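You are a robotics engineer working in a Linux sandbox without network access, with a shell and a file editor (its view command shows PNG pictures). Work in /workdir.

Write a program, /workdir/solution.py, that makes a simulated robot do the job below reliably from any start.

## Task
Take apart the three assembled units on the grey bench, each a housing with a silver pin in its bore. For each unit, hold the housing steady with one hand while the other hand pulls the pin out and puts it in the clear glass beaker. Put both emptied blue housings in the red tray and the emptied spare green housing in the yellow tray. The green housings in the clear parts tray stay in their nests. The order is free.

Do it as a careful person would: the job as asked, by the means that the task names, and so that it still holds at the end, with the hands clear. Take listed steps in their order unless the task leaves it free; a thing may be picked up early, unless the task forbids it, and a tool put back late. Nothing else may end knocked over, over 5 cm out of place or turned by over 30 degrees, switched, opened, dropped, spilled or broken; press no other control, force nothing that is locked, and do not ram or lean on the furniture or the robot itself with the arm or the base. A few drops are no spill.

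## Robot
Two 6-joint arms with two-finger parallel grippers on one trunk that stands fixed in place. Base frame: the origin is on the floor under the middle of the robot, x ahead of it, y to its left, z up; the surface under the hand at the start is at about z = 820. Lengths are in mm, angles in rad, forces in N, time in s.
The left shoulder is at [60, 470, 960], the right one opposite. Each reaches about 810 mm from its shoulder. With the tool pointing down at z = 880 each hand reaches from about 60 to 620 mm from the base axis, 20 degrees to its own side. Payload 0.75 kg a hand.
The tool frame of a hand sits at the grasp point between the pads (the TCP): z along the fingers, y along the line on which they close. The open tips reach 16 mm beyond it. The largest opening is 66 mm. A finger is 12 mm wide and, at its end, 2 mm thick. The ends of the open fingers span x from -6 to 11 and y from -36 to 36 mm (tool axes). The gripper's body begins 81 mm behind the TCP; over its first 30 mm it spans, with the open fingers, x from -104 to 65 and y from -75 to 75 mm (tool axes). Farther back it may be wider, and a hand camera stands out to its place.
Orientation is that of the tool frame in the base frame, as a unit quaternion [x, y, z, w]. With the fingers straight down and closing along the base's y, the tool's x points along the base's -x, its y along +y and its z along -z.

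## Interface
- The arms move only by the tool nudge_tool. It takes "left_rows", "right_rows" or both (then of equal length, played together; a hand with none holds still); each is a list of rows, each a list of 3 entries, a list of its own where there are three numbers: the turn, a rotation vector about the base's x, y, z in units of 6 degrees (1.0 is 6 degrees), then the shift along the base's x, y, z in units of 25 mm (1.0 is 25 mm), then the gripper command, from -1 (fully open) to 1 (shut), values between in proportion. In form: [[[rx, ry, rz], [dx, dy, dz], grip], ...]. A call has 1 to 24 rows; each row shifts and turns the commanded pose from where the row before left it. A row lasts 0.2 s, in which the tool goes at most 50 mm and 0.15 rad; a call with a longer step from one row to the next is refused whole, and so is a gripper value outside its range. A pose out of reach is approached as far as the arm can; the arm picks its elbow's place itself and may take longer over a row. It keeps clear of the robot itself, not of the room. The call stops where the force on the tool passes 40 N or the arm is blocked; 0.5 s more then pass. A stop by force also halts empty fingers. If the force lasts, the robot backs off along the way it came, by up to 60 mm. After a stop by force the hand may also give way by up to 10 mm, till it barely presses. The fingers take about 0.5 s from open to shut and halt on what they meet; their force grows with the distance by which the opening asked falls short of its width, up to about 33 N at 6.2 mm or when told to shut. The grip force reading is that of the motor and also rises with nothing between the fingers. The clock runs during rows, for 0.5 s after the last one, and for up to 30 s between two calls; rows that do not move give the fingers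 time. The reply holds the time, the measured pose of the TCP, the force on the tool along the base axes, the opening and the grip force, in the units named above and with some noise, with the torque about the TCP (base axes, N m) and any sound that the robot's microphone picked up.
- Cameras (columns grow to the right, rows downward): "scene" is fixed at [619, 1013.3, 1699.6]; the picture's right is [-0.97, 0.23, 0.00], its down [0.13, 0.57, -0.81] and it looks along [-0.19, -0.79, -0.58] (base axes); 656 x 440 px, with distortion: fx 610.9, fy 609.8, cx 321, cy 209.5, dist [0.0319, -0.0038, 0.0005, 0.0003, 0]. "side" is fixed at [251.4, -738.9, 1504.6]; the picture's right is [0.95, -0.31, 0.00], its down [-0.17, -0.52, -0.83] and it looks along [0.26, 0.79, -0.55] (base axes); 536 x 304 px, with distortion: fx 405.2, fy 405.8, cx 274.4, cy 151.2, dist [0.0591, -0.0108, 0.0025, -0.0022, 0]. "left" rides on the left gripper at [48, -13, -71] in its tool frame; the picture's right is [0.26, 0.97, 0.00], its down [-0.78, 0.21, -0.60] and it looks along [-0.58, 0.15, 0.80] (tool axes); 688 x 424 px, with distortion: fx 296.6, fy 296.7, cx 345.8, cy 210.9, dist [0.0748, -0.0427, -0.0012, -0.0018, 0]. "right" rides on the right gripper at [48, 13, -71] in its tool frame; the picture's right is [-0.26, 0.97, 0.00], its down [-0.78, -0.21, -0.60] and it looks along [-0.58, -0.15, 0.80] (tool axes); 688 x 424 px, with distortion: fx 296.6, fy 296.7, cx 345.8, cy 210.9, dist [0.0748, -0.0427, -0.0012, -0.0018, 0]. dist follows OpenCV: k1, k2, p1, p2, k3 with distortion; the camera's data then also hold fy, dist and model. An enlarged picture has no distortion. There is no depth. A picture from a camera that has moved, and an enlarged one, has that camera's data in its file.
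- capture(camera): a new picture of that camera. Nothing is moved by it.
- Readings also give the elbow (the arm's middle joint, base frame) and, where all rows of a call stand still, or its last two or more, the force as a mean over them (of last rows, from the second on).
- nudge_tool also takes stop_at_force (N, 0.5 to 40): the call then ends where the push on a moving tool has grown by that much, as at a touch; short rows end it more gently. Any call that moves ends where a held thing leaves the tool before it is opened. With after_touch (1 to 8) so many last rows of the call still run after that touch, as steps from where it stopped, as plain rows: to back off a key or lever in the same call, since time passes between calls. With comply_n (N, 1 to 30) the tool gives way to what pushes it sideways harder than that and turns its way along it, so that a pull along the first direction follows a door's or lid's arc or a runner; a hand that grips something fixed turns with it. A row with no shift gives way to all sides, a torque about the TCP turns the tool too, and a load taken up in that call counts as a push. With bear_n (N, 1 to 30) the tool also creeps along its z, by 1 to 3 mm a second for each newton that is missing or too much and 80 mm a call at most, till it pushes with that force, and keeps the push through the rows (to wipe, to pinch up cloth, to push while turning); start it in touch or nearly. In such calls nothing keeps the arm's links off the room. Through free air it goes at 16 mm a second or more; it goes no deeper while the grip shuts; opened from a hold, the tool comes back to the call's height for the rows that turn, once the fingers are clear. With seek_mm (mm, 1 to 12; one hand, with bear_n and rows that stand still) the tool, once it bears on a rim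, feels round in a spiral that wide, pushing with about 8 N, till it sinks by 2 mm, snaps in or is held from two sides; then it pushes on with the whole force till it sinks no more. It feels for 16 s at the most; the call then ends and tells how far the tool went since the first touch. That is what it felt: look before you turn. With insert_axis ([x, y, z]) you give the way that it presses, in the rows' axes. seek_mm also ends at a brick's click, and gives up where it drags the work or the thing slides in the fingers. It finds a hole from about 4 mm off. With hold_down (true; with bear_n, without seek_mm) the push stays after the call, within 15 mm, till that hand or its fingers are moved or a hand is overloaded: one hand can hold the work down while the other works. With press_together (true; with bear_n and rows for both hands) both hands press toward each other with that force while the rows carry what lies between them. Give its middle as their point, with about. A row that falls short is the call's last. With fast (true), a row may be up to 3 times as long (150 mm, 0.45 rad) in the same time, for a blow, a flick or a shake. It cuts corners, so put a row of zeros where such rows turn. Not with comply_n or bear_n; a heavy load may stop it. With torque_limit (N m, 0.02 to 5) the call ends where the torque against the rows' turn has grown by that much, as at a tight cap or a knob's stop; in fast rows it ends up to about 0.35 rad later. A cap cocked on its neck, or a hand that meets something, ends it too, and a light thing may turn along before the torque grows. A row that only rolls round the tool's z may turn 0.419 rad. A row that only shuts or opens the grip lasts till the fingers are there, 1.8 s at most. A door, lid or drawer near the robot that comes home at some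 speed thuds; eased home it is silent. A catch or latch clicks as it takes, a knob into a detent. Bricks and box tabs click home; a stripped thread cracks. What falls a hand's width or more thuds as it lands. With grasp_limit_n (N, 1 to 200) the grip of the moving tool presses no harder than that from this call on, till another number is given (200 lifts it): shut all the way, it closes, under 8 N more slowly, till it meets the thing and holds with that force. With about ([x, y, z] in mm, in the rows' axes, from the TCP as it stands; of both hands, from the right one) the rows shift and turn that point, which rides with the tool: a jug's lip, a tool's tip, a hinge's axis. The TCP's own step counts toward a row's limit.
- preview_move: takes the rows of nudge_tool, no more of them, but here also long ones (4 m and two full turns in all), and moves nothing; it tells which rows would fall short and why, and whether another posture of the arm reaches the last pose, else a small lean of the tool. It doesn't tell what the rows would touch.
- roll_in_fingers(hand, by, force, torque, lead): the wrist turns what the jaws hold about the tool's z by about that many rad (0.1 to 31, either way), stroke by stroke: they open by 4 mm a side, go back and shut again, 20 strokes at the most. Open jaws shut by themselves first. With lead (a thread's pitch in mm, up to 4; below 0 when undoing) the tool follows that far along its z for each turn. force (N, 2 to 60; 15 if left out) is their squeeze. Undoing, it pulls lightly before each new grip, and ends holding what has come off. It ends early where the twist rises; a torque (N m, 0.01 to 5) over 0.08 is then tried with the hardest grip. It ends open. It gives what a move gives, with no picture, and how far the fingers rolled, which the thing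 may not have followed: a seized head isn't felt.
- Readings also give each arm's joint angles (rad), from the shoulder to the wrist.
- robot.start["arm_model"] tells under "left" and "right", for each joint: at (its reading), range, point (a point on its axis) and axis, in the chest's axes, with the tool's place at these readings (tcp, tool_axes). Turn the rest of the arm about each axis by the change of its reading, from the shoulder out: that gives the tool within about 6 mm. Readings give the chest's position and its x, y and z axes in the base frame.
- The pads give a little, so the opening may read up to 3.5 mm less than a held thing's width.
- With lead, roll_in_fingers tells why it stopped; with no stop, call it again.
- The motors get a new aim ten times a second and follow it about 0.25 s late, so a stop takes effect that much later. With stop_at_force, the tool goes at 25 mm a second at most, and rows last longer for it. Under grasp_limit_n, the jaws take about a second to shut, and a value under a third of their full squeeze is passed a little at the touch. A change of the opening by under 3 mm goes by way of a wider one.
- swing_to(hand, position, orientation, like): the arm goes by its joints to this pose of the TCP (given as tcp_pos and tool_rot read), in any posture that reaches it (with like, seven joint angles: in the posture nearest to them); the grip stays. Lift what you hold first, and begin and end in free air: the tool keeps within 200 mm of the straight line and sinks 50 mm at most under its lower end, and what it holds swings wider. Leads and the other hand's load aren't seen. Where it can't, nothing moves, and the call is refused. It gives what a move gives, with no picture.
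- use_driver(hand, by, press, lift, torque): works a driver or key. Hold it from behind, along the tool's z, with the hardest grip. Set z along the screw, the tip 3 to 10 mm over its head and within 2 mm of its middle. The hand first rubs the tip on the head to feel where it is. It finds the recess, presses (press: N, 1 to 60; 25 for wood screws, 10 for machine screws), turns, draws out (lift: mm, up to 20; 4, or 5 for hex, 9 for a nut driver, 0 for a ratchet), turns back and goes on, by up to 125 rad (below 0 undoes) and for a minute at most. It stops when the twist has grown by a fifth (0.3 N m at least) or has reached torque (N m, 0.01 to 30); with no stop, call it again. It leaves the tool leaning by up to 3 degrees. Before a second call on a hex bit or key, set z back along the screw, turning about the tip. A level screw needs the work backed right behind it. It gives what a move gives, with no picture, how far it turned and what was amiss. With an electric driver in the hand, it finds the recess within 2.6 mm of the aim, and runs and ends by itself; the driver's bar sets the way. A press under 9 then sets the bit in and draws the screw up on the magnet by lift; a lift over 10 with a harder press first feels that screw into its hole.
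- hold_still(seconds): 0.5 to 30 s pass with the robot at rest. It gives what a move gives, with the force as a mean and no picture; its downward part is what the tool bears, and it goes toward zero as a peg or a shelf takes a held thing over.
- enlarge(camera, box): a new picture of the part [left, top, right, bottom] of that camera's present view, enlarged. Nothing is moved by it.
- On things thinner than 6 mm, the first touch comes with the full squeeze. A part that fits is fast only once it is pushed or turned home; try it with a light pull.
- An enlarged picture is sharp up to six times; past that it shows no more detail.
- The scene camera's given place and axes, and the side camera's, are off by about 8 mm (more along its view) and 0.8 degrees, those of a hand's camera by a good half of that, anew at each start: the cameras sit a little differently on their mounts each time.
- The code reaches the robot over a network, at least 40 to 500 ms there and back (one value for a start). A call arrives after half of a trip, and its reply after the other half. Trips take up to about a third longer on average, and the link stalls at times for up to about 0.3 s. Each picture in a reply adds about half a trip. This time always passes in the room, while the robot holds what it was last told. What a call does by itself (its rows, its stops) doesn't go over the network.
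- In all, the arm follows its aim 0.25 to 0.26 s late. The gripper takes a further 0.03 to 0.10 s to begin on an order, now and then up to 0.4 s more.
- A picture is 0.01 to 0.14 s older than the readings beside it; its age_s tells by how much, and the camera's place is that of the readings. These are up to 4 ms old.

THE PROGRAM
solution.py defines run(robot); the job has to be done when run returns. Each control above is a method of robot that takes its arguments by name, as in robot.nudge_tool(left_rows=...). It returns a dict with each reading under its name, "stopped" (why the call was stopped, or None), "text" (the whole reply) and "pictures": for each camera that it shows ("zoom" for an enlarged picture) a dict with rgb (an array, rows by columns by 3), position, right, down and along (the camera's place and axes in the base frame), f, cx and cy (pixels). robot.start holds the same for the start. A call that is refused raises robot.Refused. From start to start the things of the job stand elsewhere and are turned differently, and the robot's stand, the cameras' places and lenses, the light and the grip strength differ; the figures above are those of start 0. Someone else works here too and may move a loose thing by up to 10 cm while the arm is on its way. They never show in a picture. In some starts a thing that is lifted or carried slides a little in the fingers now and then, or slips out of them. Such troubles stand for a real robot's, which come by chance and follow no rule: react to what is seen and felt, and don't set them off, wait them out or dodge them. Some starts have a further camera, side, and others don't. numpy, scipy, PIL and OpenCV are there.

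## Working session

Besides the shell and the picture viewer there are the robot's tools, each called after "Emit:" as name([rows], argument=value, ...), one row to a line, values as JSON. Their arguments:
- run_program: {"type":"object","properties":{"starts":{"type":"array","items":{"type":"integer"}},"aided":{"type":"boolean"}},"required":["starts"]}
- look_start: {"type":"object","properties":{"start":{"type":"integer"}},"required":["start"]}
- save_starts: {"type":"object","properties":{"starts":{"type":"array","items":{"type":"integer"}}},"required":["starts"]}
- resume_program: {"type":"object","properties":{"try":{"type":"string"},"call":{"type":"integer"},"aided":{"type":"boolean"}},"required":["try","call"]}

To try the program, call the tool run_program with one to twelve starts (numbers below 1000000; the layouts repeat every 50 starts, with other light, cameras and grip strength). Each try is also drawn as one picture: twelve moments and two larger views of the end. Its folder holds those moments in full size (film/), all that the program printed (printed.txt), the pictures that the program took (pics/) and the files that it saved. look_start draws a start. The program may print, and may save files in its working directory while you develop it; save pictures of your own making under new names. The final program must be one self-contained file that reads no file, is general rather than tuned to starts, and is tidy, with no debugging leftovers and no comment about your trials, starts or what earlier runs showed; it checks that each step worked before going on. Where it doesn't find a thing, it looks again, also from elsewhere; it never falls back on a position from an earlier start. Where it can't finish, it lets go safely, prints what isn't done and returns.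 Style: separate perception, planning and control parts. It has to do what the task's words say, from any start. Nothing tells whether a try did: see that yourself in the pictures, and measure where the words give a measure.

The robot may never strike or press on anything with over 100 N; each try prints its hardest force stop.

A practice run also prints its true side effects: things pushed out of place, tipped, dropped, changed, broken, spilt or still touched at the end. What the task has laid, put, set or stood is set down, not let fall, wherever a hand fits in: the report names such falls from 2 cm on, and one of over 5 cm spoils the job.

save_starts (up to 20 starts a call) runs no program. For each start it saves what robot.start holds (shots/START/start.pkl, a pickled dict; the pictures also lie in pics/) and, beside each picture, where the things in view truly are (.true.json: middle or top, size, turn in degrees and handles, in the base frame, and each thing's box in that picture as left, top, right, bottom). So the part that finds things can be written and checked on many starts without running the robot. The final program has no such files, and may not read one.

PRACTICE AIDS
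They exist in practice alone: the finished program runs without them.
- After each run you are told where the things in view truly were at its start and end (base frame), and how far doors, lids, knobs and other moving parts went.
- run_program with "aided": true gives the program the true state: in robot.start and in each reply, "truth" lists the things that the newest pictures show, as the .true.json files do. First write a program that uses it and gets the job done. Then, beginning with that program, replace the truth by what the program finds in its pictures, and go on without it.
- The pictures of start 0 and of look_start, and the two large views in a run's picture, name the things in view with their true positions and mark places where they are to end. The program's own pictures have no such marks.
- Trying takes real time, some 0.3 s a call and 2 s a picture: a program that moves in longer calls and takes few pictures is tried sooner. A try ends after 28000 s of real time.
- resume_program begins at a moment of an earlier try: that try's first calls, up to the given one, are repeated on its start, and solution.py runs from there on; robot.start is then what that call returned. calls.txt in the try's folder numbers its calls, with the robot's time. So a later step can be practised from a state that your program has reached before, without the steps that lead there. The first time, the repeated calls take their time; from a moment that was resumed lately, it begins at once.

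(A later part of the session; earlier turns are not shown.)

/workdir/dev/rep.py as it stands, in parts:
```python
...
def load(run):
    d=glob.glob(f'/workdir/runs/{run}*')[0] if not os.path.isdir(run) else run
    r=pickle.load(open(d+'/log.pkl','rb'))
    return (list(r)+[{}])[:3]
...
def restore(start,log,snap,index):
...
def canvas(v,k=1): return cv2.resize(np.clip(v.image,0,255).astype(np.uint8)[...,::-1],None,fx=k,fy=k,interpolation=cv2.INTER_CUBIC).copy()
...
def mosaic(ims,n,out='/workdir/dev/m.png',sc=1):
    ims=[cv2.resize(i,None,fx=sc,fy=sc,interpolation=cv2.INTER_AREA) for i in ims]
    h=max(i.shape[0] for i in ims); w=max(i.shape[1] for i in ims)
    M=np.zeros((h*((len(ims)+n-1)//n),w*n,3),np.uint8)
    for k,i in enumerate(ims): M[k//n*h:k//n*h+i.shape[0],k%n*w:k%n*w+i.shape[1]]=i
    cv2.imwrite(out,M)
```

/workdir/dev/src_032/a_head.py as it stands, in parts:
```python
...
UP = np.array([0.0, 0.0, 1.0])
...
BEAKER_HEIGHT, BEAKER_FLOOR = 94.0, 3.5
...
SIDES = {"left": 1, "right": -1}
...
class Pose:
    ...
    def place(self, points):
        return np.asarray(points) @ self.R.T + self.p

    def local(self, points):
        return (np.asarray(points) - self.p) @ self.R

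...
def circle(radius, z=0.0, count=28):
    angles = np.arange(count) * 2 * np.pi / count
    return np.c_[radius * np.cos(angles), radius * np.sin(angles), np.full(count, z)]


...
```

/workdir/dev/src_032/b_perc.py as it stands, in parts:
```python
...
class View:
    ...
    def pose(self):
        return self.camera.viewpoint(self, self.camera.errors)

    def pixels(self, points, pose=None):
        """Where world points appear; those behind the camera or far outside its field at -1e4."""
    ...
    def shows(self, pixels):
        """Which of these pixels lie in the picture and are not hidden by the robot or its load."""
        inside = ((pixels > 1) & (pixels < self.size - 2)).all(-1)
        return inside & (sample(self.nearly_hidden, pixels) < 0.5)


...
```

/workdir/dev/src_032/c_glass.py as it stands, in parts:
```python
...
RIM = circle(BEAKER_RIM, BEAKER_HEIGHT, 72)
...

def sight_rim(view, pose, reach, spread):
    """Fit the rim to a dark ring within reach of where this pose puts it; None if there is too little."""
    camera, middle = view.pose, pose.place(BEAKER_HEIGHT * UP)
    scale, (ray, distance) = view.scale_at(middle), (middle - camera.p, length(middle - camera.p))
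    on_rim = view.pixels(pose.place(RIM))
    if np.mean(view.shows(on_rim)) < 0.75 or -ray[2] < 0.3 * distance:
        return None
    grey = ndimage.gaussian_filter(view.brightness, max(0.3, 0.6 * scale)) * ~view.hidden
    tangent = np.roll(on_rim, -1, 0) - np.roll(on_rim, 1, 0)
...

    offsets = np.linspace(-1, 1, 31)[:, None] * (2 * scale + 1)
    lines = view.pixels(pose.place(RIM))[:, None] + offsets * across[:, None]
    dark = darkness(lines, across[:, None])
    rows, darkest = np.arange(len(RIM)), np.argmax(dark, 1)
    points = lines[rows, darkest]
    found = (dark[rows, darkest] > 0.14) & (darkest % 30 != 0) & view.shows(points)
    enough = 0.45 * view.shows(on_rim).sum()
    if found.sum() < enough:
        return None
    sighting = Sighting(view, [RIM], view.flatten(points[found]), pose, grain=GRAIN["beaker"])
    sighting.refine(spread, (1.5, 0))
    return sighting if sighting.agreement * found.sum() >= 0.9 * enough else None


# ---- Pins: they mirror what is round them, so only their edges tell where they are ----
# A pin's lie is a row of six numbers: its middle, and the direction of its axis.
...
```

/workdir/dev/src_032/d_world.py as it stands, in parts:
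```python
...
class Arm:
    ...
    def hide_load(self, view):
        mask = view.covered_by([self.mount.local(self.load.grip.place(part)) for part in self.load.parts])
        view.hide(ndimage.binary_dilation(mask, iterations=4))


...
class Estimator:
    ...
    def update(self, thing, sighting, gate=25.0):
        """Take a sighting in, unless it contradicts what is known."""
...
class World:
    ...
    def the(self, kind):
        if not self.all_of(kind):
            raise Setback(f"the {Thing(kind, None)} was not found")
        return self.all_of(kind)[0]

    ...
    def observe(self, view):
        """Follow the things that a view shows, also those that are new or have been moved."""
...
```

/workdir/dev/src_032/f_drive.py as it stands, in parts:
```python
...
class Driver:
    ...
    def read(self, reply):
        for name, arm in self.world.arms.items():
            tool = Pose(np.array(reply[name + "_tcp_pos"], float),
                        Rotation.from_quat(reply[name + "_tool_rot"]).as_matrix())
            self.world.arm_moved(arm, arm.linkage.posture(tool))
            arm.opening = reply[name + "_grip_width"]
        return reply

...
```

View /workdir/dev/m.png

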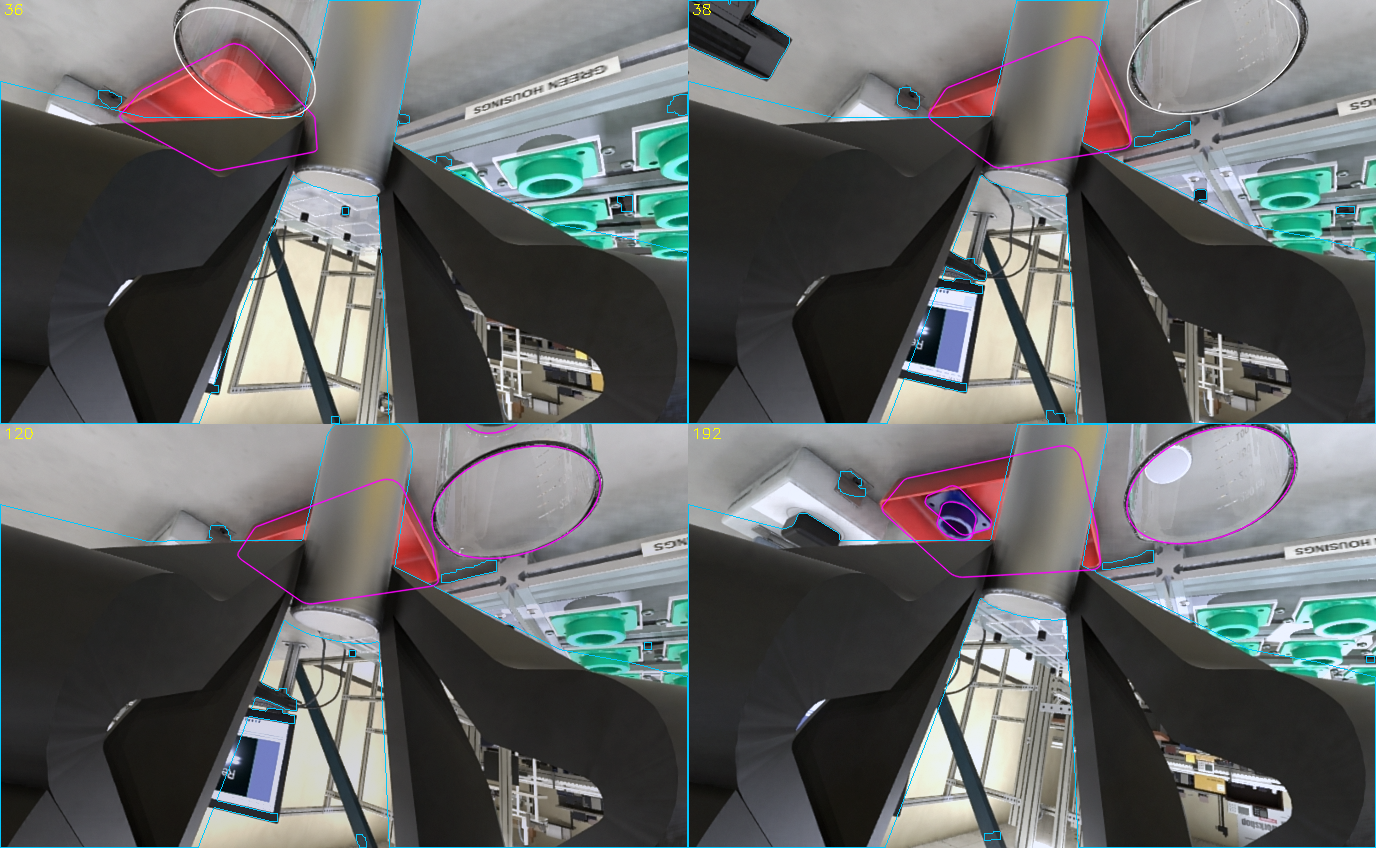

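```bash
cd /workdir; cat > dev/t_look.py <<'E'
exec(open('/workdir/dev/rep.py').read())
VERBOSE=False
import re
for d in sorted(sum([glob.glob(f'/workdir/runs/{r}*') for r in sys.argv[1:]],[])):
    try: start,log,snap=load(d)
    except Exception: continue
    L=open(d+'/trace.txt').read().split('\n'); out=[]
    for k,l in enumerate(L):
        if re.match(r'\[\d+\] DROP',l):
            for m in L[k+1:k+3]:
                m=re.match(r'\[(\d+)\]   see (left|right)',m)
                if m:
                    i=int(m[1]); w,v=restore(start,log,snap,i); b=w.the('beaker'); a=w.arms[m[2]]
                    if a.load: a.hide_load(v)
                    c=v.pose.local(b.pose.place(BEAKER_HEIGHT*UP)); px=v.pixels(b.pose.place(RIM))
                    out.append(f"{m[2][0]}({c[0]/c[2]:.2f},{c[1]/c[2]:.2f} {np.mean(v.shows(px)):.2f}{'' if 'beaker' in m.string else ' X'})")
    P=start['pictures']
    print(d[-8:],[(round(P[c]['f']),round(P[c]['cy'])) for c in SIDES],' '.join(out[:8]))
E
python dev/t_look.py 033 032; sed -n 1,75p src/b_perc.py
```

```text
start500 [(297, 211), (297, 211)] l(-0.30,-0.46 0.86) l(0.55,-0.46 0.96) l(-0.30,-0.45 0.82) l(0.56,-0.46 0.96 X) l(-0.30,-0.45 0.83 X) l(0.53,-0.44 0.82) l(-0.28,-0.46 0.69 X) l(0.53,-0.44 1.00)
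start502 [(297, 211), (297, 211)] l(-0.30,-0.44 1.00) l(0.55,-0.47 0.83 X) l(-0.29,-0.46 0.82) l(0.54,-0.44 0.89) l(-0.30,-0.46 0.97) l(0.54,-0.45 0.88)
start513 [(297, 211), (297, 211)] l(-0.30,-0.46 0.68 X) l(0.56,-0.51 0.81) l(-0.32,-0.47 0.68 X) l(0.56,-0.50 0.92) l(-0.30,-0.48 0.71 X) l(0.53,-0.46 0.92)
start516 [(297, 211), (297, 211)] l(-0.31,-0.45 1.00 X) l(0.56,-0.48 0.96) l(-0.32,-0.46 1.00 X) l(0.55,-0.48 0.96 X) l(-0.30,-0.43 0.89) l(0.54,-0.46 1.00 X) l(-0.31,-0.45 0.94) l(0.53,-0.44 0.96)
start525 [(297, 211), (297, 211)] r(0.32,-0.46 1.00) r(-0.53,-0.47 0.96) r(0.32,-0.48 1.00) r(-0.53,-0.42 1.00) r(0.31,-0.45 0.94) r(-0.52,-0.43 1.00)
start530 [(297, 211), (297, 211)] r(0.31,-0.50 0.85) l(-0.35,-0.42 0.82) l(0.57,-0.47 1.00 X) r(0.33,-0.49 0.86) r(-0.54,-0.44 1.00)
start532 [(297, 211), (297, 211)] l(-0.32,-0.46 0.79) l(0.53,-0.43 1.00) l(-0.31,-0.46 0.72) l(0.54,-0.45 0.93) r(0.31,-0.49 1.00) r(-0.53,-0.44 1.00)
start534 [(297, 211), (297, 211)] r(0.31,-0.46 0.89) r(-0.54,-0.48 1.00) r(0.31,-0.44 0.83) r(0.28,-0.46 0.82) r(-0.53,-0.48 0.86) r(0.31,-0.45 0.82) r(0.30,-0.47 0.89) r(-0.55,-0.50 0.92)
start535 [(297, 211), (297, 211)] l(-0.31,-0.45 0.97) l(0.54,-0.48 0.99) l(-0.30,-0.44 0.92) l(0.54,-0.47 0.85) l(-0.27,-0.51 0.78) l(0.50,-0.41 0.85)
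start536 [(297, 211), (297, 211)] l(-0.31,-0.49 0.90) l(0.54,-0.49 0.96) l(-0.30,-0.46 0.99) l(0.54,-0.46 1.00) l(-0.28,-0.47 0.82) l(0.56,-0.47 0.94 X)
start600 [(297, 211), (297, 211)] l(-0.32,-0.45 0.65 X) l(0.56,-0.47 0.88 X) l(-0.31,-0.43 0.60 X) l(0.55,-0.48 0.85 X) l(-0.29,-0.44 0.60 X) l(0.55,-0.48 0.85 X) l(-0.30,-0.45 0.62 X) l(0.55,-0.46 0.90 X)
start601 [(297, 211), (297, 211)] l(-0.31,-0.49 0.61 X) l(0.53,-0.44 0.93) l(-0.32,-0.49 0.64 X) l(0.57,-0.47 0.88) l(-0.27,-0.48 0.60 X) l(0.52,-0.45 0.96) l(-0.29,-0.48 0.64 X) l(0.54,-0.49 0.94)
start603 [(297, 211), (297, 211)] l(-0.32,-0.42 1.00) l(-0.32,-0.46 0.92) l(0.53,-0.40 0.96) r(0.31,-0.47 0.71 X) r(-0.54,-0.42 1.00) r(0.31,-0.44 0.88 X) r(-0.53,-0.44 0.99)
start605 [(297, 211), (297, 211)] r(0.32,-0.47 0.62 X) r(-0.54,-0.46 0.86) r(0.31,-0.48 0.68 X) r(-0.54,-0.45 1.00 X) r(0.30,-0.45 0.76 X) r(-0.53,-0.45 0.94) l(-0.32,-0.44 1.00) l(0.51,-0.41 1.00)
start606 [(297, 211), (297, 211)] r(0.31,-0.46 0.61 X) r(-0.53,-0.46 0.86) r(0.30,-0.46 0.76) r(-0.52,-0.44 0.94) l(-0.31,-0.45 0.96) l(0.53,-0.43 0.93)
start607 [(297, 211), (297, 211)] l(-0.29,-0.49 0.90 X) l(0.55,-0.46 1.00) l(-0.30,-0.46 0.89) l(0.56,-0.47 0.94) l(-0.27,-0.49 0.82) l(0.52,-0.44 0.93)
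start608 [(297, 211), (297, 211)] l(-0.31,-0.46 1.00) l(0.53,-0.46 0.88) l(-0.30,-0.46 0.94) l(0.53,-0.49 1.00 X) l(-0.31,-0.48 0.86) l(0.53,-0.46 0.85)
start609 [(297, 211), (297, 211)] l(-0.32,-0.46 1.00) l(0.55,-0.51 0.81) l(-0.33,-0.45 0.96) l(0.57,-0.48 0.97) l(-0.30,-0.49 1.00) l(0.52,-0.44 0.89)
start610 [(297, 211), (297, 211)] r(0.31,-0.45 1.00) r(0.29,-0.44 0.99) r(-0.54,-0.45 0.99) l(-0.29,-0.47 0.82)
start611 [(297, 211), (297, 211)] r(0.32,-0.48 0.88 X) r(-0.55,-0.45 0.85) r(0.30,-0.46 1.00 X) r(-0.54,-0.48 0.79) l(-0.30,-0.45 0.89) l(0.53,-0.46 0.65 X)
start612 [(297, 211), (297, 211)] l(-0.31,-0.47 0.72 X) l(0.53,-0.44 0.96 X) l(-0.30,-0.45 0.76) l(0.54,-0.43 1.00) l(-0.31,-0.47 0.71 X) l(0.54,-0.44 0.96) r(0.32,-0.42 0.94) r(-0.52,-0.45 0.93)
start634 [(297, 211), (297, 211)] r(0.29,-0.46 0.72 X) r(-0.54,-0.43 1.00) r(0.31,-0.46 0.78) r(0.29,-0.44 0.78) r(-0.54,-0.49 0.85)
# ======================================================================================
# Perception: pictures
# ======================================================================================

NEAREST = 12.0  # what is closer to a camera's plane than this is out of its field
GRAIN = {"housing": 0.17, "tray": 0.5, "beaker": 0.35}  # how closely outlines keep to their models


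class View:
    """A white-balanced picture, its lens, and the camera model that tells where it was taken."""

    def __init__(self, picture, camera):
        self.camera = camera
        self.posture = None  # of the arm that carries the camera
        self.image = white_balanced(picture["rgb"])
        self.size = np.array(self.image.shape[1::-1])
        self.f = picture["f"]
        self.lens = np.array([[self.f, 0, picture["cx"]],
                              [0, picture.get("fy", self.f), picture["cy"]], [0, 0, 1.0]])
        self.distortion = np.array(picture.get("dist", np.zeros(5)), float)
        axes = np.array([picture["right"], picture["down"], picture["along"]], float).T
        self.stated = Pose(np.array(picture["position"], float), Rotation.from_matrix(axes).as_matrix())
        self.brightness = self.image.max(2)
        black = (self.brightness < 88) & (self.brightness - self.image.min(2) < 8 + 0.15 * self.brightness)
        self.hidden = ndimage.binary_opening(black, np.ones((7, 7)))  # the robot is nearly black
        self.shadows = ndimage.binary_fill_holes(~self.hidden) & self.hidden  # it never appears as an island
        self.hide(self.hidden & ~self.shadows)

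    def hide(self, mask):
        self.hidden, self.shadows = self.hidden | mask, self.shadows & ~mask
        self.nearly_hidden = ndimage.binary_dilation(self.hidden, iterations=4)

    def covered_by(self, parts):
        """The mask of convex parts that are given in the camera's frame."""
        mask = np.zeros(self.hidden.shape, np.uint8)
        for part in parts:
            edges = np.linspace(part[:, None], part[None], 7).reshape(-1, 3) if len(part) < 30 else part
            outline = silhouette(edges) * np.diag(self.lens)[:2] + self.lens[:2, 2]
            cv2.fillConvexPoly(mask, np.round(outline).astype(np.int32), 1)
        return mask > 0

    @property
    def pose(self):
        return self.camera.viewpoint(self, self.camera.errors)

    def pixels(self, points, pose=None):
        """Where world points appear; those behind the camera or far outside its field at -1e4."""
        local = (pose or self.pose).local(points)
        flat = local[..., :2] / np.maximum(local[..., 2:], 1e-3)
        x, y = flat[..., 0], flat[..., 1]
        square = x * x + y * y
        k1, k2, p1, p2, k3 = self.distortion
        radial = 1 + square * (k1 + square * (k2 + square * k3))
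        bent = np.stack([x * radial + 2 * p1 * x * y + p2 * (square + 2 * x * x),
                         y * radial + p1 * (square + 2 * y * y) + 2 * p2 * x * y], -1)
        return np.where(square[..., None] < 2.2, bent * np.diag(self.lens)[:2] + self.lens[:2, 2], -1e4)

    def flatten(self, pixels):
        """Pixels as undistorted coordinates on the plane one unit before the camera."""
        pixels = np.asarray(pixels, float).reshape(-1, 1, 2)
        return cv2.undistortPoints(pixels, self.lens, self.distortion).reshape(-1, 2)

    def on_level(self, pixel, z):
        """Where the ray of a pixel meets the level z."""
        pose = self.pose
        ray = pose.R @ np.r_[self.flatten(pixel)[0], 1.0]
        return pose.p + ray * (z - pose.p[2]) / min(ray[2], -1e-3)

    def scale_at(self, point):
        """Pixels per mm at a world point."""
        return self.f / max(self.pose.local(point)[2], 1.0)

    def shows(self, pixels):
        """Which of these pixels lie in the picture and are not hidden by the robot or its load."""
        inside = ((pixels > 1) & (pixels < self.size - 2)).all(-1)
```

```bash
cd /workdir; cat > dev/t_rim.py <<'E'
exec(open('/workdir/dev/rep.py').read())
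VERBOSE=False
import re,inspect
src=open('/workdir/src/c_glass.py').read()
src=src[src.index('def sight_rim'):src.index('# ---- Pins:')]
src=src.replace("    if found.sum() < enough:","    DBG.update(shift=shifts[np.argmax(votes)],vote=votes.max(),found=found.sum(),enough=enough,dark=np.median(dark[rows,darkest]),pts=points,fm=found,reach=reach,scale=scale)\n    if found.sum() < enough:")
src=src.replace("    return sighting if","    DBG.update(agree=sighting.agreement,cov=sighting.coverage,d=sighting.pose.p-pose.p)\n    return sighting if")
DBG={}; exec(src)
ims=[]
for d in sorted(sum([glob.glob(f'/workdir/runs/{r}*') for r in sys.argv[1:]],[])):
    try: start,log,snap=load(d)
    except Exception: continue
    L=open(d+'/trace.txt').read().split('\n'); out=[]
    for k,l in enumerate(L):
        if re.match(r'\[\d+\] DROP',l):
            for m in L[k+1:k+3]:
                m=re.match(r'\[(\d+)\]   see (left|right)',m)
                if m and 'beaker' not in m.string:
                    i=int(m[1]); w,v=restore(start,log,snap,i); b=w.the('beaker'); DBG.clear(); w.observe(v)
                    if not DBG: continue
                    print(d[-8:],i,'ok' if b.seen_in is v else 'X',{k:np.round(x,2).tolist() for k,x in DBG.items() if k not in('pts','fm')})
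                    im=canvas(v,2)
                    for p,f in zip(DBG['pts'],DBG['fm']): cv2.circle(im,tuple(((p+.5)*2).astype(int).tolist()),2,(0,255,0) if f else (0,0,255),-1)
                    c=np.clip(DBG['pts'].mean(0)*2,[220,150],v.size*2-[220,150]).astype(int)
                    im=im[c[1]-150:c[1]+150,c[0]-220:c[0]+220].copy(); cv2.putText(im,f'{d[-3:]} {i}',(3,14),0,0.5,(0,255,255),1); ims.append(im)
mosaic(ims[:16],4)
E
python dev/t_rim.py 033 032
```

```text
start500 124 X {'shift': [-3.42, 0.99, 1.52], 'vote': 0.11999999731779099, 'found': 46, 'enough': 31.05, 'dark': 0.27000001072883606, 'reach': 7.14, 'scale': 2.03, 'agree': 0.8, 'cov': 0.62, 'd': [6.08, -0.3, -1.05]}
start500 203 X {'shift': [-2.89, -5.23, -5.61], 'vote': 0.10000000149011612, 'found': 36, 'enough': 27.0, 'dark': 0.20000000298023224, 'reach': 10.06, 'scale': 1.9, 'agree': 0.72, 'cov': 0.44, 'd': [0.43, 12.14, 3.9]}
start502 39 X {'shift': [0.66, 4.37, 1.71], 'vote': 0.12999999523162842, 'found': 39, 'enough': 27.0, 'dark': 0.25999999046325684, 'reach': 9.03, 'scale': 2.04, 'agree': 0.95, 'cov': 0.56, 'd': [4.37, -1.28, -1.55]}
start516 36 X {'shift': [-1.46, 4.09, 3.07], 'vote': 0.10999999940395355, 'found': 43, 'enough': 30.6, 'dark': 0.25999999046325684, 'reach': 9.94, 'scale': 1.91, 'agree': 0.88, 'cov': 0.62, 'd': [2.51, 3.68, 1.8]}
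start516 108 X {'shift': [1.89, -3.8, -1.94], 'vote': 0.10000000149011612, 'found': 39, 'enough': 32.4, 'dark': 0.18000000715255737, 'reach': 10.8, 'scale': 1.91, 'agree': 0.64, 'cov': 0.38, 'd': [-2.11, 3.97, 0.82]}
start516 110 X {'shift': [-0.26, -0.76, 2.02], 'vote': 0.11999999731779099, 'found': 52, 'enough': 32.4, 'dark': 0.3400000035762787, 'reach': 9.16, 'scale': 2.04, 'agree': 0.63, 'cov': 0.62, 'd': [5.97, -0.88, -1.06]}
start516 121 X {'shift': [-1.19, -1.99, 0.15], 'vote': 0.12999999523162842, 'found': 54, 'enough': 32.4, 'dark': 0.3400000035762787, 'reach': 8.31, 'scale': 2.04, 'agree': 0.54, 'cov': 0.56, 'd': [5.31, -0.76, -1.83]}
start530 120 X {'shift': [-4.02, -1.38, 2.64], 'vote': 0.17000000178813934, 'found': 56, 'enough': 32.4, 'dark': 0.4399999976158142, 'reach': 7.46, 'scale': 2.03, 'agree': 0.66, 'cov': 0.62, 'd': [-2.34, -2.65, 0.66]}
start536 192 X {'shift': [0.09, 0.72, -0.38], 'vote': 0.10999999940395355, 'found': 49, 'enough': 30.6, 'dark': 0.36000001430511475, 'reach': 9.21, 'scale': 2.05, 'agree': 0.55, 'cov': 0.5, 'd': [1.03, 0.32, 0.49]}
start600 38 X {'shift': [0.51, 1.6, -2.28], 'vote': 0.10999999940395355, 'found': 40, 'enough': 28.35, 'dark': 0.25999999046325684, 'reach': 11.13, 'scale': 2.03, 'agree': 0.9, 'cov': 0.56, 'd': [5.3, 0.14, -0.81]}
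start600 49 X {'shift': [0.27, 0.5, -0.45], 'vote': 0.10000000149011612, 'found': 42, 'enough': 27.45, 'dark': 0.27000001072883606, 'reach': 9.39, 'scale': 2.03, 'agree': 0.88, 'cov': 0.56, 'd': [7.44, 0.15, -3.21]}
start600 56 X {'shift': [-0.18, -0.11, -0.14], 'vote': 0.10000000149011612, 'found': 43, 'enough': 27.45, 'dark': 0.27000001072883606, 'reach': 9.18, 'scale': 2.04, 'agree': 0.81, 'cov': 0.5, 'd': [6.58, 0.54, -2.99]}
start600 63 X {'shift': [-0.7, -0.77, 0.11], 'vote': 0.10000000149011612, 'found': 43, 'enough': 28.35, 'dark': 0.2800000011920929, 'reach': 9.05, 'scale': 2.06, 'agree': 0.91, 'cov': 0.69, 'd': [6.84, 1.56, -3.53]}
start600 70 X {'shift': [2.21, -1.34, -3.85], 'vote': 0.10999999940395355, 'found': 43, 'enough': 27.45, 'dark': 0.25, 'reach': 8.97, 'scale': 2.04, 'agree': 0.88, 'cov': 0.56, 'd': [5.71, 1.73, -1.01]}
start603 230 X {'shift': [1.5, -3.95, 2.49], 'vote': 0.15000000596046448, 'found': 47, 'enough': 28.35, 'dark': 0.3199999928474426, 'reach': 7.09, 'scale': 1.87, 'agree': 0.85, 'cov': 0.69, 'd': [1.24, 5.51, -0.57]}
start605 119 X {'shift': [0.27, -0.91, -0.1], 'vote': 0.15000000596046448, 'found': 49, 'enough': 30.6, 'dark': 0.44999998807907104, 'reach': 7.95, 'scale': 2.04, 'agree': 0.82, 'cov': 0.69, 'd': [4.72, -1.22, -0.86]}
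start605 241 X {'shift': [-2.95, 3.58, 1.55], 'vote': 0.07999999821186066, 'found': 31, 'enough': 30.6, 'dark': 0.1599999964237213, 'reach': 5.52, 'scale': 1.89, 'agree': 0.71, 'cov': 0.44, 'd': [0.8, -1.01, -0.53]}
start605 243 X {'shift': [-3.03, 3.39, 1.33], 'vote': 0.10999999940395355, 'found': 40, 'enough': 32.4, 'dark': 0.25, 'reach': 6.79, 'scale': 2.0, 'agree': 0.68, 'cov': 0.5, 'd': [-1.94, -1.22, -0.11]}
start607 36 X {'shift': [-3.52, 6.74, 5.58], 'vote': 0.09000000357627869, 'found': 34, 'enough': 29.25, 'dark': 0.1599999964237213, 'reach': 13.14, 'scale': 1.88, 'agree': 0.91, 'cov': 0.44, 'd': [6.04, -2.35, -0.74]}
start608 110 X {'shift': [-3.47, -0.65, 2.33], 'vote': 0.07999999821186066, 'found': 41, 'enough': 32.4, 'dark': 0.2800000011920929, 'reach': 7.0, 'scale': 2.01, 'agree': 0.61, 'cov': 0.44, 'd': [2.46, 1.29, -2.17]}
start611 35 X {'shift': [-0.91, -4.39, 1.75], 'vote': 0.10000000149011612, 'found': 43, 'enough': 27.9, 'dark': 0.23000000417232513, 'reach': 10.38, 'scale': 1.86, 'agree': 0.93, 'cov': 0.56, 'd': [2.15, 6.71, -2.07]}
start611 110 X {'shift': [-0.96, -4.26, 3.06], 'vote': 0.07999999821186066, 'found': 34, 'enough': 32.4, 'dark': 0.15000000596046448, 'reach': 8.76, 'scale': 1.88, 'agree': 0.76, 'cov': 0.44, 'd': [-1.28, 3.25, -1.44]}
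start612 40 X {'shift': [0.56, 1.32, -1.57], 'vote': 0.1599999964237213, 'found': 48, 'enough': 31.05, 'dark': 0.33000001311302185, 'reach': 9.53, 'scale': 2.01, 'agree': 0.88, 'cov': 0.56, 'd': [4.93, -2.0, -0.79]}
```

View /workdir/dev/m.png

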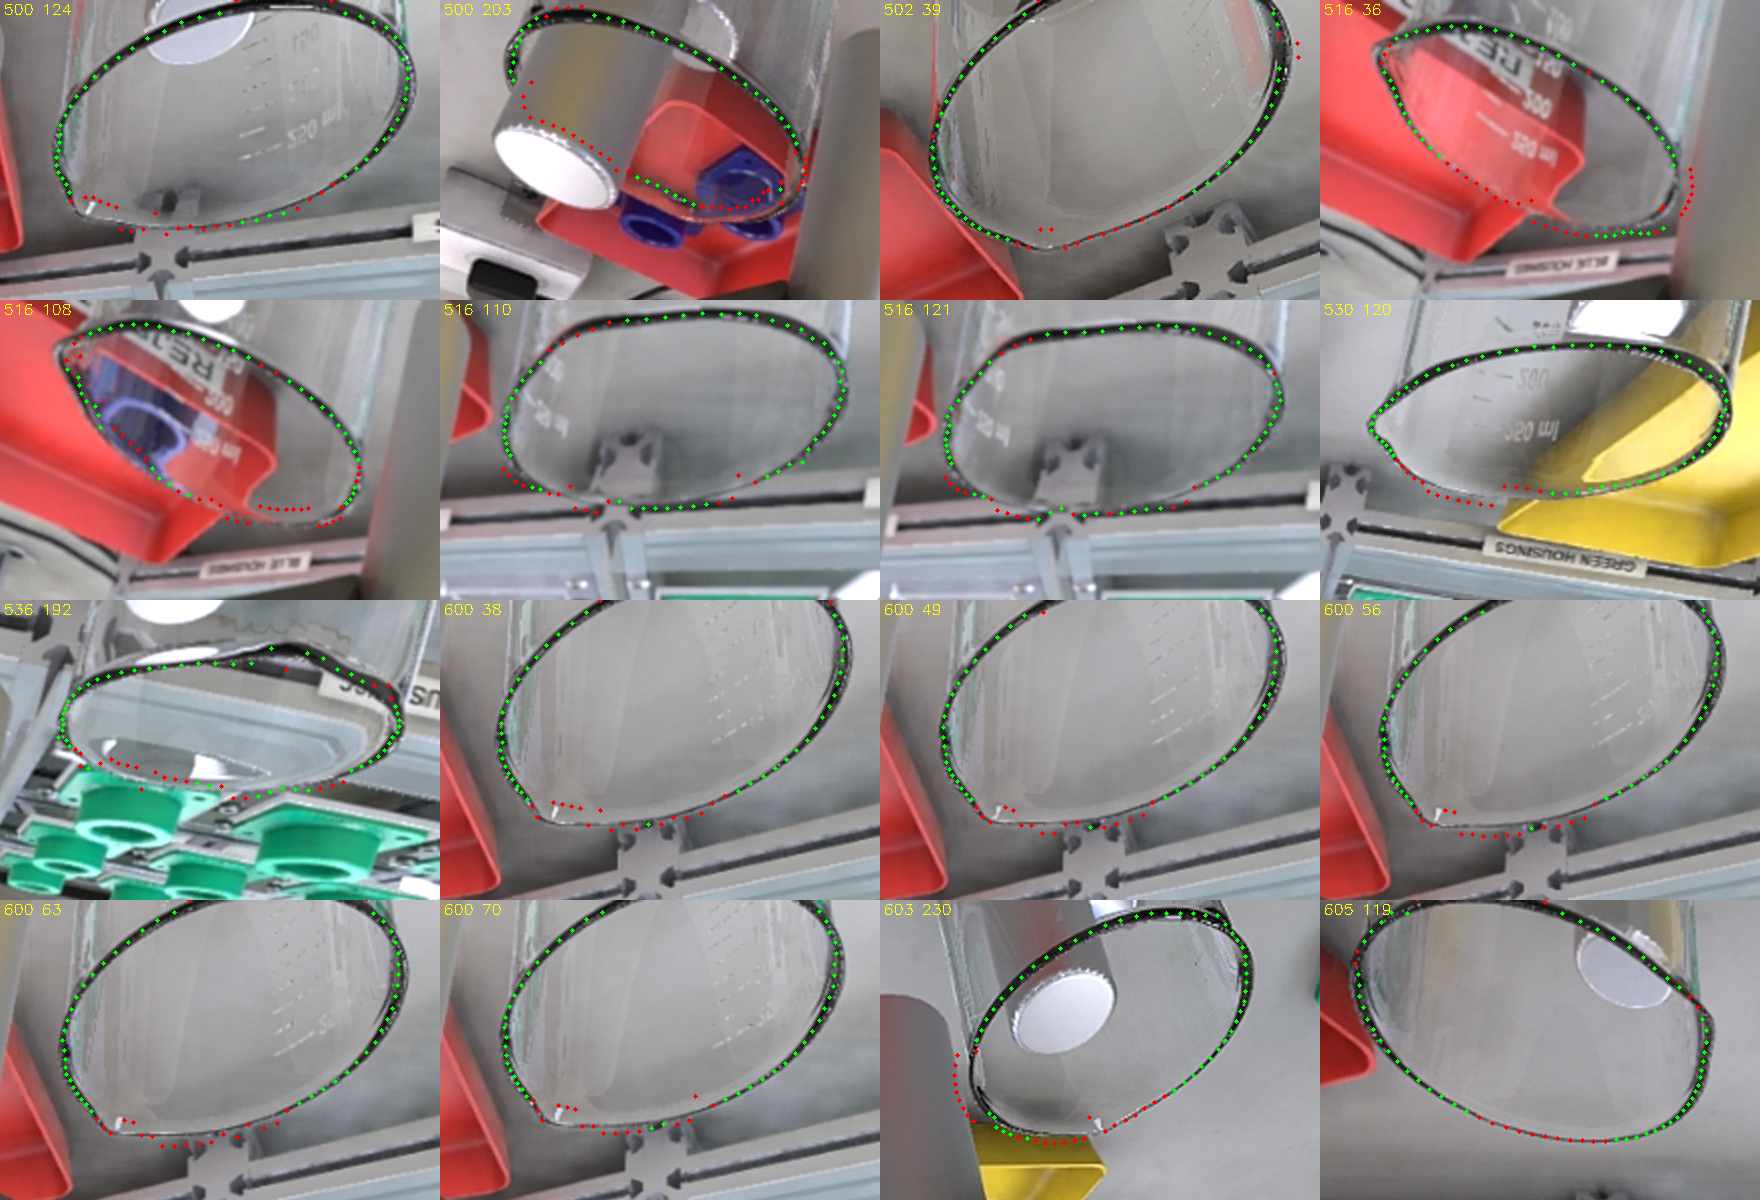

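```bash
cd /workdir; for r in 033_start601 031_start402 033_start605 033_start610 031_start400 032_start500 033_start609 033_start611; do echo == $r; grep -B4 -A3 "SETBACK.*\(no longer\|red tray\)" runs/$r/trace.txt | grep -v "opening\|TAKE_STOCK" | cut -c1-330; done; cat runs/03[0123]_*/trace.txt | grep SETBACK | sed 's/.*SETBACK //; s/left\|right/X/; s/blue\|green/C/' | sort | uniq -c | sort -rn
```

```text
== 033_start601
[77] SET_DOWN right  cpu 28
[79]   see right #79 
[81]   see right #81 
[81] SETBACK the right hand's camera does not show the red tray
[83]   see fixed #83 red [ 611.7 -149.1  820.3] d[10.7 -3.1] y0 | yellow [619.1 201.7 820.7] d[8.1 1.7] y0 | blue [367.1  29.3 819.3] d[ 7.1 -0.7] y-0 | green [366.8 160.8 820.1] d[6.8 0.8] y0 | beaker [602.6  25.  820.1] d[10.6  0.7]
[84]   pins [('b', [-2, 1, 29], 54)] 1 [0.47]  true [([1, 0, 29], 59)]
== 031_start402
[76] SET_DOWN right  cpu 29
[78]   see right #78 
[80]   see right #80 
[80] SETBACK the right hand's camera does not show the red tray
[82]   see fixed #82 red [ 623.2 -134.1  821.1] d[ 3.2 -1.1] y1 | yellow [517.1 239.3 820.7] d[1.1 3.3] y1 | blue [360.1  30.2 819.1] d[0.1 0.2] y0 | green [359.8 161.6 819.9] d[-0.2  1.6] y0 | beaker [569.8  25.  819.7] d[2.3 0.7]
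[83]   pins [('b', [11, -13, 31], 1)] 1 [0.55]  true [([11, -12, 32], 0)]
== 033_start605
[153] CLEAR_AWAY green cpu 61
[155]   see left #155 red [ 625.4 -238.9  820.7] d[3.4 0.1] y0 | yellow [634.8 161.8 821.1] d[1.8 5.8] y0 | blue? [ 616.  -193.6  823.7] d[2.  1.4] y0 | green [409.5  62.3 819.8] d[-1.5  2.3] y0
[156]   go left x1 3.0 [-1.1 -1.9  2. ]
[157]   see left #157 red [ 625.4 -238.9  820.8] d[3.4 0.1] y0
[157] SETBACK the green housing is no longer before the left hand
[160]   put green [409.5  62.4 819.7] -> [332.1 107.1 819.7] 90
[160]   see fixed #160 red [ 625.4 -238.9  820.8] d[3.4 0.1] y0 | yellow [634.8 161.9 821.2] d[1.8 5.9] y0 | blue [ 410.2 -200.4  819.5] d[ 0.2 -0.4] y0 | blue? [ 616.  -193.6  823.7] d[2.  1.4] y0 | green [332.2 107.4 819.7] d[-0.8  2.4] y-1 | beaker [551.9 -51.1 820.6] d[0.4 3.8]
== 033_start610
[214] CLEAR_AWAY green cpu 97
[216]   see left #216 red [ 565.4 -200.3  820.7] d[ 1.4 -7.3] y0 | yellow? [659.5 146.2 821.1] d[ 5.5 -3.8] y-0 | green [412.8 108.6 820.9] d[ 1.8 -3.4] y1
[217]   go left x1 0.8 [-0.   0.5 -0.6]
[218]   see left #218 red [ 565.4 -200.3  820.7] d[ 1.4 -7.3] y0
[218] SETBACK the green housing is no longer before the left hand
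[221]   put green [412.8 108.5 820.9] -> [385.1 150.1 820.9] 84
[221]   see fixed #221 red [ 565.4 -200.3  820.7] d[ 1.4 -7.3] y0 | yellow [659.5 146.1 821.1] d[ 5.5 -3.9] y-0 | blue [ 532.6 -167.6  822.8] d[ 0.6 -6.6] y0 | blue [ 592.4 -224.6  822.6] d[ 1.4 -6.6] y-0 | green [385.7 150.4 820.9] d[ 1.7 -3.6] y0 | beaker [526.7   6.1 820. ] d[ 2.6 -3.9]
== 031_start400
[279] CLEAR_AWAY green cpu 122
[281]   see left #281 red [ 626.7 -179.9  820.7] d[ 4.7 -2.9] y1 | yellow [481.3 175.5 820.4] d[3.3 2.5] y0 | blue? [ 636.  -146.6  822.3] d[ 5.  -1.6] y1 | green [360.1 112.3 820.6] d[1.1 2.3] y1
[282]   go left x1 1.3 [-0.   0.   1.3]
[283]   see left #283 red [ 626.7 -179.8  820.7] d[ 4.7 -2.8] y1 | yellow? [481.3 175.5 820.4] d[3.3 2.5] y0 | blue [ 607.8 -222.2  822.5] d[ 4.8 -3.2] y-0 | blue? [ 635.9 -146.6  822.3] d[ 4.9 -1.6] y1
[283] SETBACK the green housing is no longer before the left hand
[286]   put green [360.1 112.4 820.7] -> [287.  165.4 820.7] 92
[286]   see fixed #286 red [ 626.7 -179.8  820.7] d[ 4.7 -2.8] y1 | yellow [481.3 175.5 820.4] d[3.3 2.5] y0 | blue [ 607.9 -222.2  822.5] d[ 4.9 -3.2] y-0 | blue [ 636.  -146.6  822.3] d[ 5.  -1.6] y1 | green [287.1 164.6 820.7] d[-0.9  2.6] y-0 | beaker [580.3  10.4 820.5] d[ 4.4 -0.3]
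== 032_start500
[260] CLEAR_AWAY green cpu 103
[262]   see left #262 yellow [483.7 173.5 821. ] d[5.7 0.5] y0 | blue? [ 644.7 -158.7  822.5] d[ 5.7 -3.7] y-0 | green [362.4 111.3 821. ] d[2.4 0.3] y1 | red [ 627.3 -181.   820.5] d[ 5.3 -4. ] y1
[264]   go left x2 3.0 [-0.6  2.3 -1.8]
[265]   see left #265 yellow? [483.7 173.6 821. ] d[5.7 0.6] y0 | blue [ 607.9 -224.4  821.9] d[ 4.9 -4.4] y-0 | blue [ 644.9 -158.6  822.7] d[ 5.9 -3.6] y-0 | red [ 627.2 -181.   820.5] d[ 5.2 -4. ] y1
[265] SETBACK the green housing is no longer before the left hand
[268]   put green [362.3 111.3 820.9] -> [357.2 204.3 820.9] 92
[268]   see fixed #268 yellow [483.7 173.6 821.1] d[5.7 0.6] y0 | blue [ 607.8 -224.4  821.9] d[ 4.8 -4.4] y-0 | blue [ 644.9 -158.6  822.7] d[ 5.9 -3.6] y-0 | green [358.9 203.8 820.8] d[-4.1  2.8] y2 | red [ 627.2 -181.   820.5] d[ 5.2 -4. ] y1 | beaker [588.4 -13.1 819.3] d[ 4.3 -1.9]
== 033_start609
[64] CLEAR_AWAY blue cpu 20
[66]   see right #66 red [ 561.3 -143.9  819.8] d[10.3  4.1] y0 | yellow? [553.2 223.2 820.9] d[8.2 7.2] y1 | blue [367.7 -96.5 819.2] d[6.7 3.5] y0 | blue [366.9  34.1 819.6] d[6.9 4.1] y0
[67]   go right x1 2.0 [1.2 1.4 0.7]
[68]   see right #68 red [ 561.  -144.   819.9] d[10.  4.] y0 | yellow? [553.1 223.  820.9] d[8.1 7. ] y1 | blue [366.8  33.9 819.6] d[6.8 3.9] y0
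[68] SETBACK the blue housing is no longer before the right hand
[71]   put blue [367.7 -96.4 819. ] -> [318.4 -75.3 819. ] 91
[71]   see fixed #71 red [ 560.7 -144.1  819.9] d[9.7 3.9] y0 | yellow [552.9 223.  821. ] d[7.9 7. ] y1 | blue [318.3 -75.5 818.9] d[7.3 3.5] y1 | blue [366.8  33.9 819.6] d[6.8 3.9] y0 | green [365.8 165.3 820.3] d[5.8 5.3] y0 | beaker [660.5  25.9 819.8] d[7.5 7.4]
== 033_start611
[141] CLEAR_AWAY blue cpu 47
[143]   see right #143 red [ 555.5 -173.9  820.8] d[ 5.5 -3.9] y-0 | yellow [561.  147.3 820.5] d[ 4.  -0.7] y-0 | blue [ 364.4 -155.4  820.6] d[ 3.4 -2.4] y1
[144]   go right x1 1.9 [ 0.1 -1.2  1.6]
[145]   see right #145 red [ 555.1 -173.9  820.8] d[ 5.1 -3.9] y-0 | yellow [561.  147.4 820.6] d[ 4.  -0.6] y-0
[145] SETBACK the blue housing is no longer before the right hand
[148]   put blue [ 364.3 -155.5  820.5] -> [ 292.7 -118.6  820.5] 87
[148]   see fixed #148 red [ 555.  -174.   820.9] d[ 5. -4.] y-0 | yellow [561.  147.3 820.6] d[ 4.  -0.7] y-0 | blue? [ 606.4 -161.6  821.5] d[ 6.4 -2.6] y-1 | blue [ 292.9 -117.9  820.5] d[ 2.9 -2.9] y-1 | green [363.3 109.  820.1] d[ 3.3 -1. ] y0 | beaker [571.  -40.5 819.6] d[ 4.6 -2.4]
     12 the X hand's camera does not show the beaker
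     10 the pin meets another in the beaker
      7 the C housing is no longer before the X hand
      3 the pin is held up on its way into the beaker
      3 the X hand lost its load
      3 the C housing has been moved
      2 the X hand's camera does not show the red tray
```

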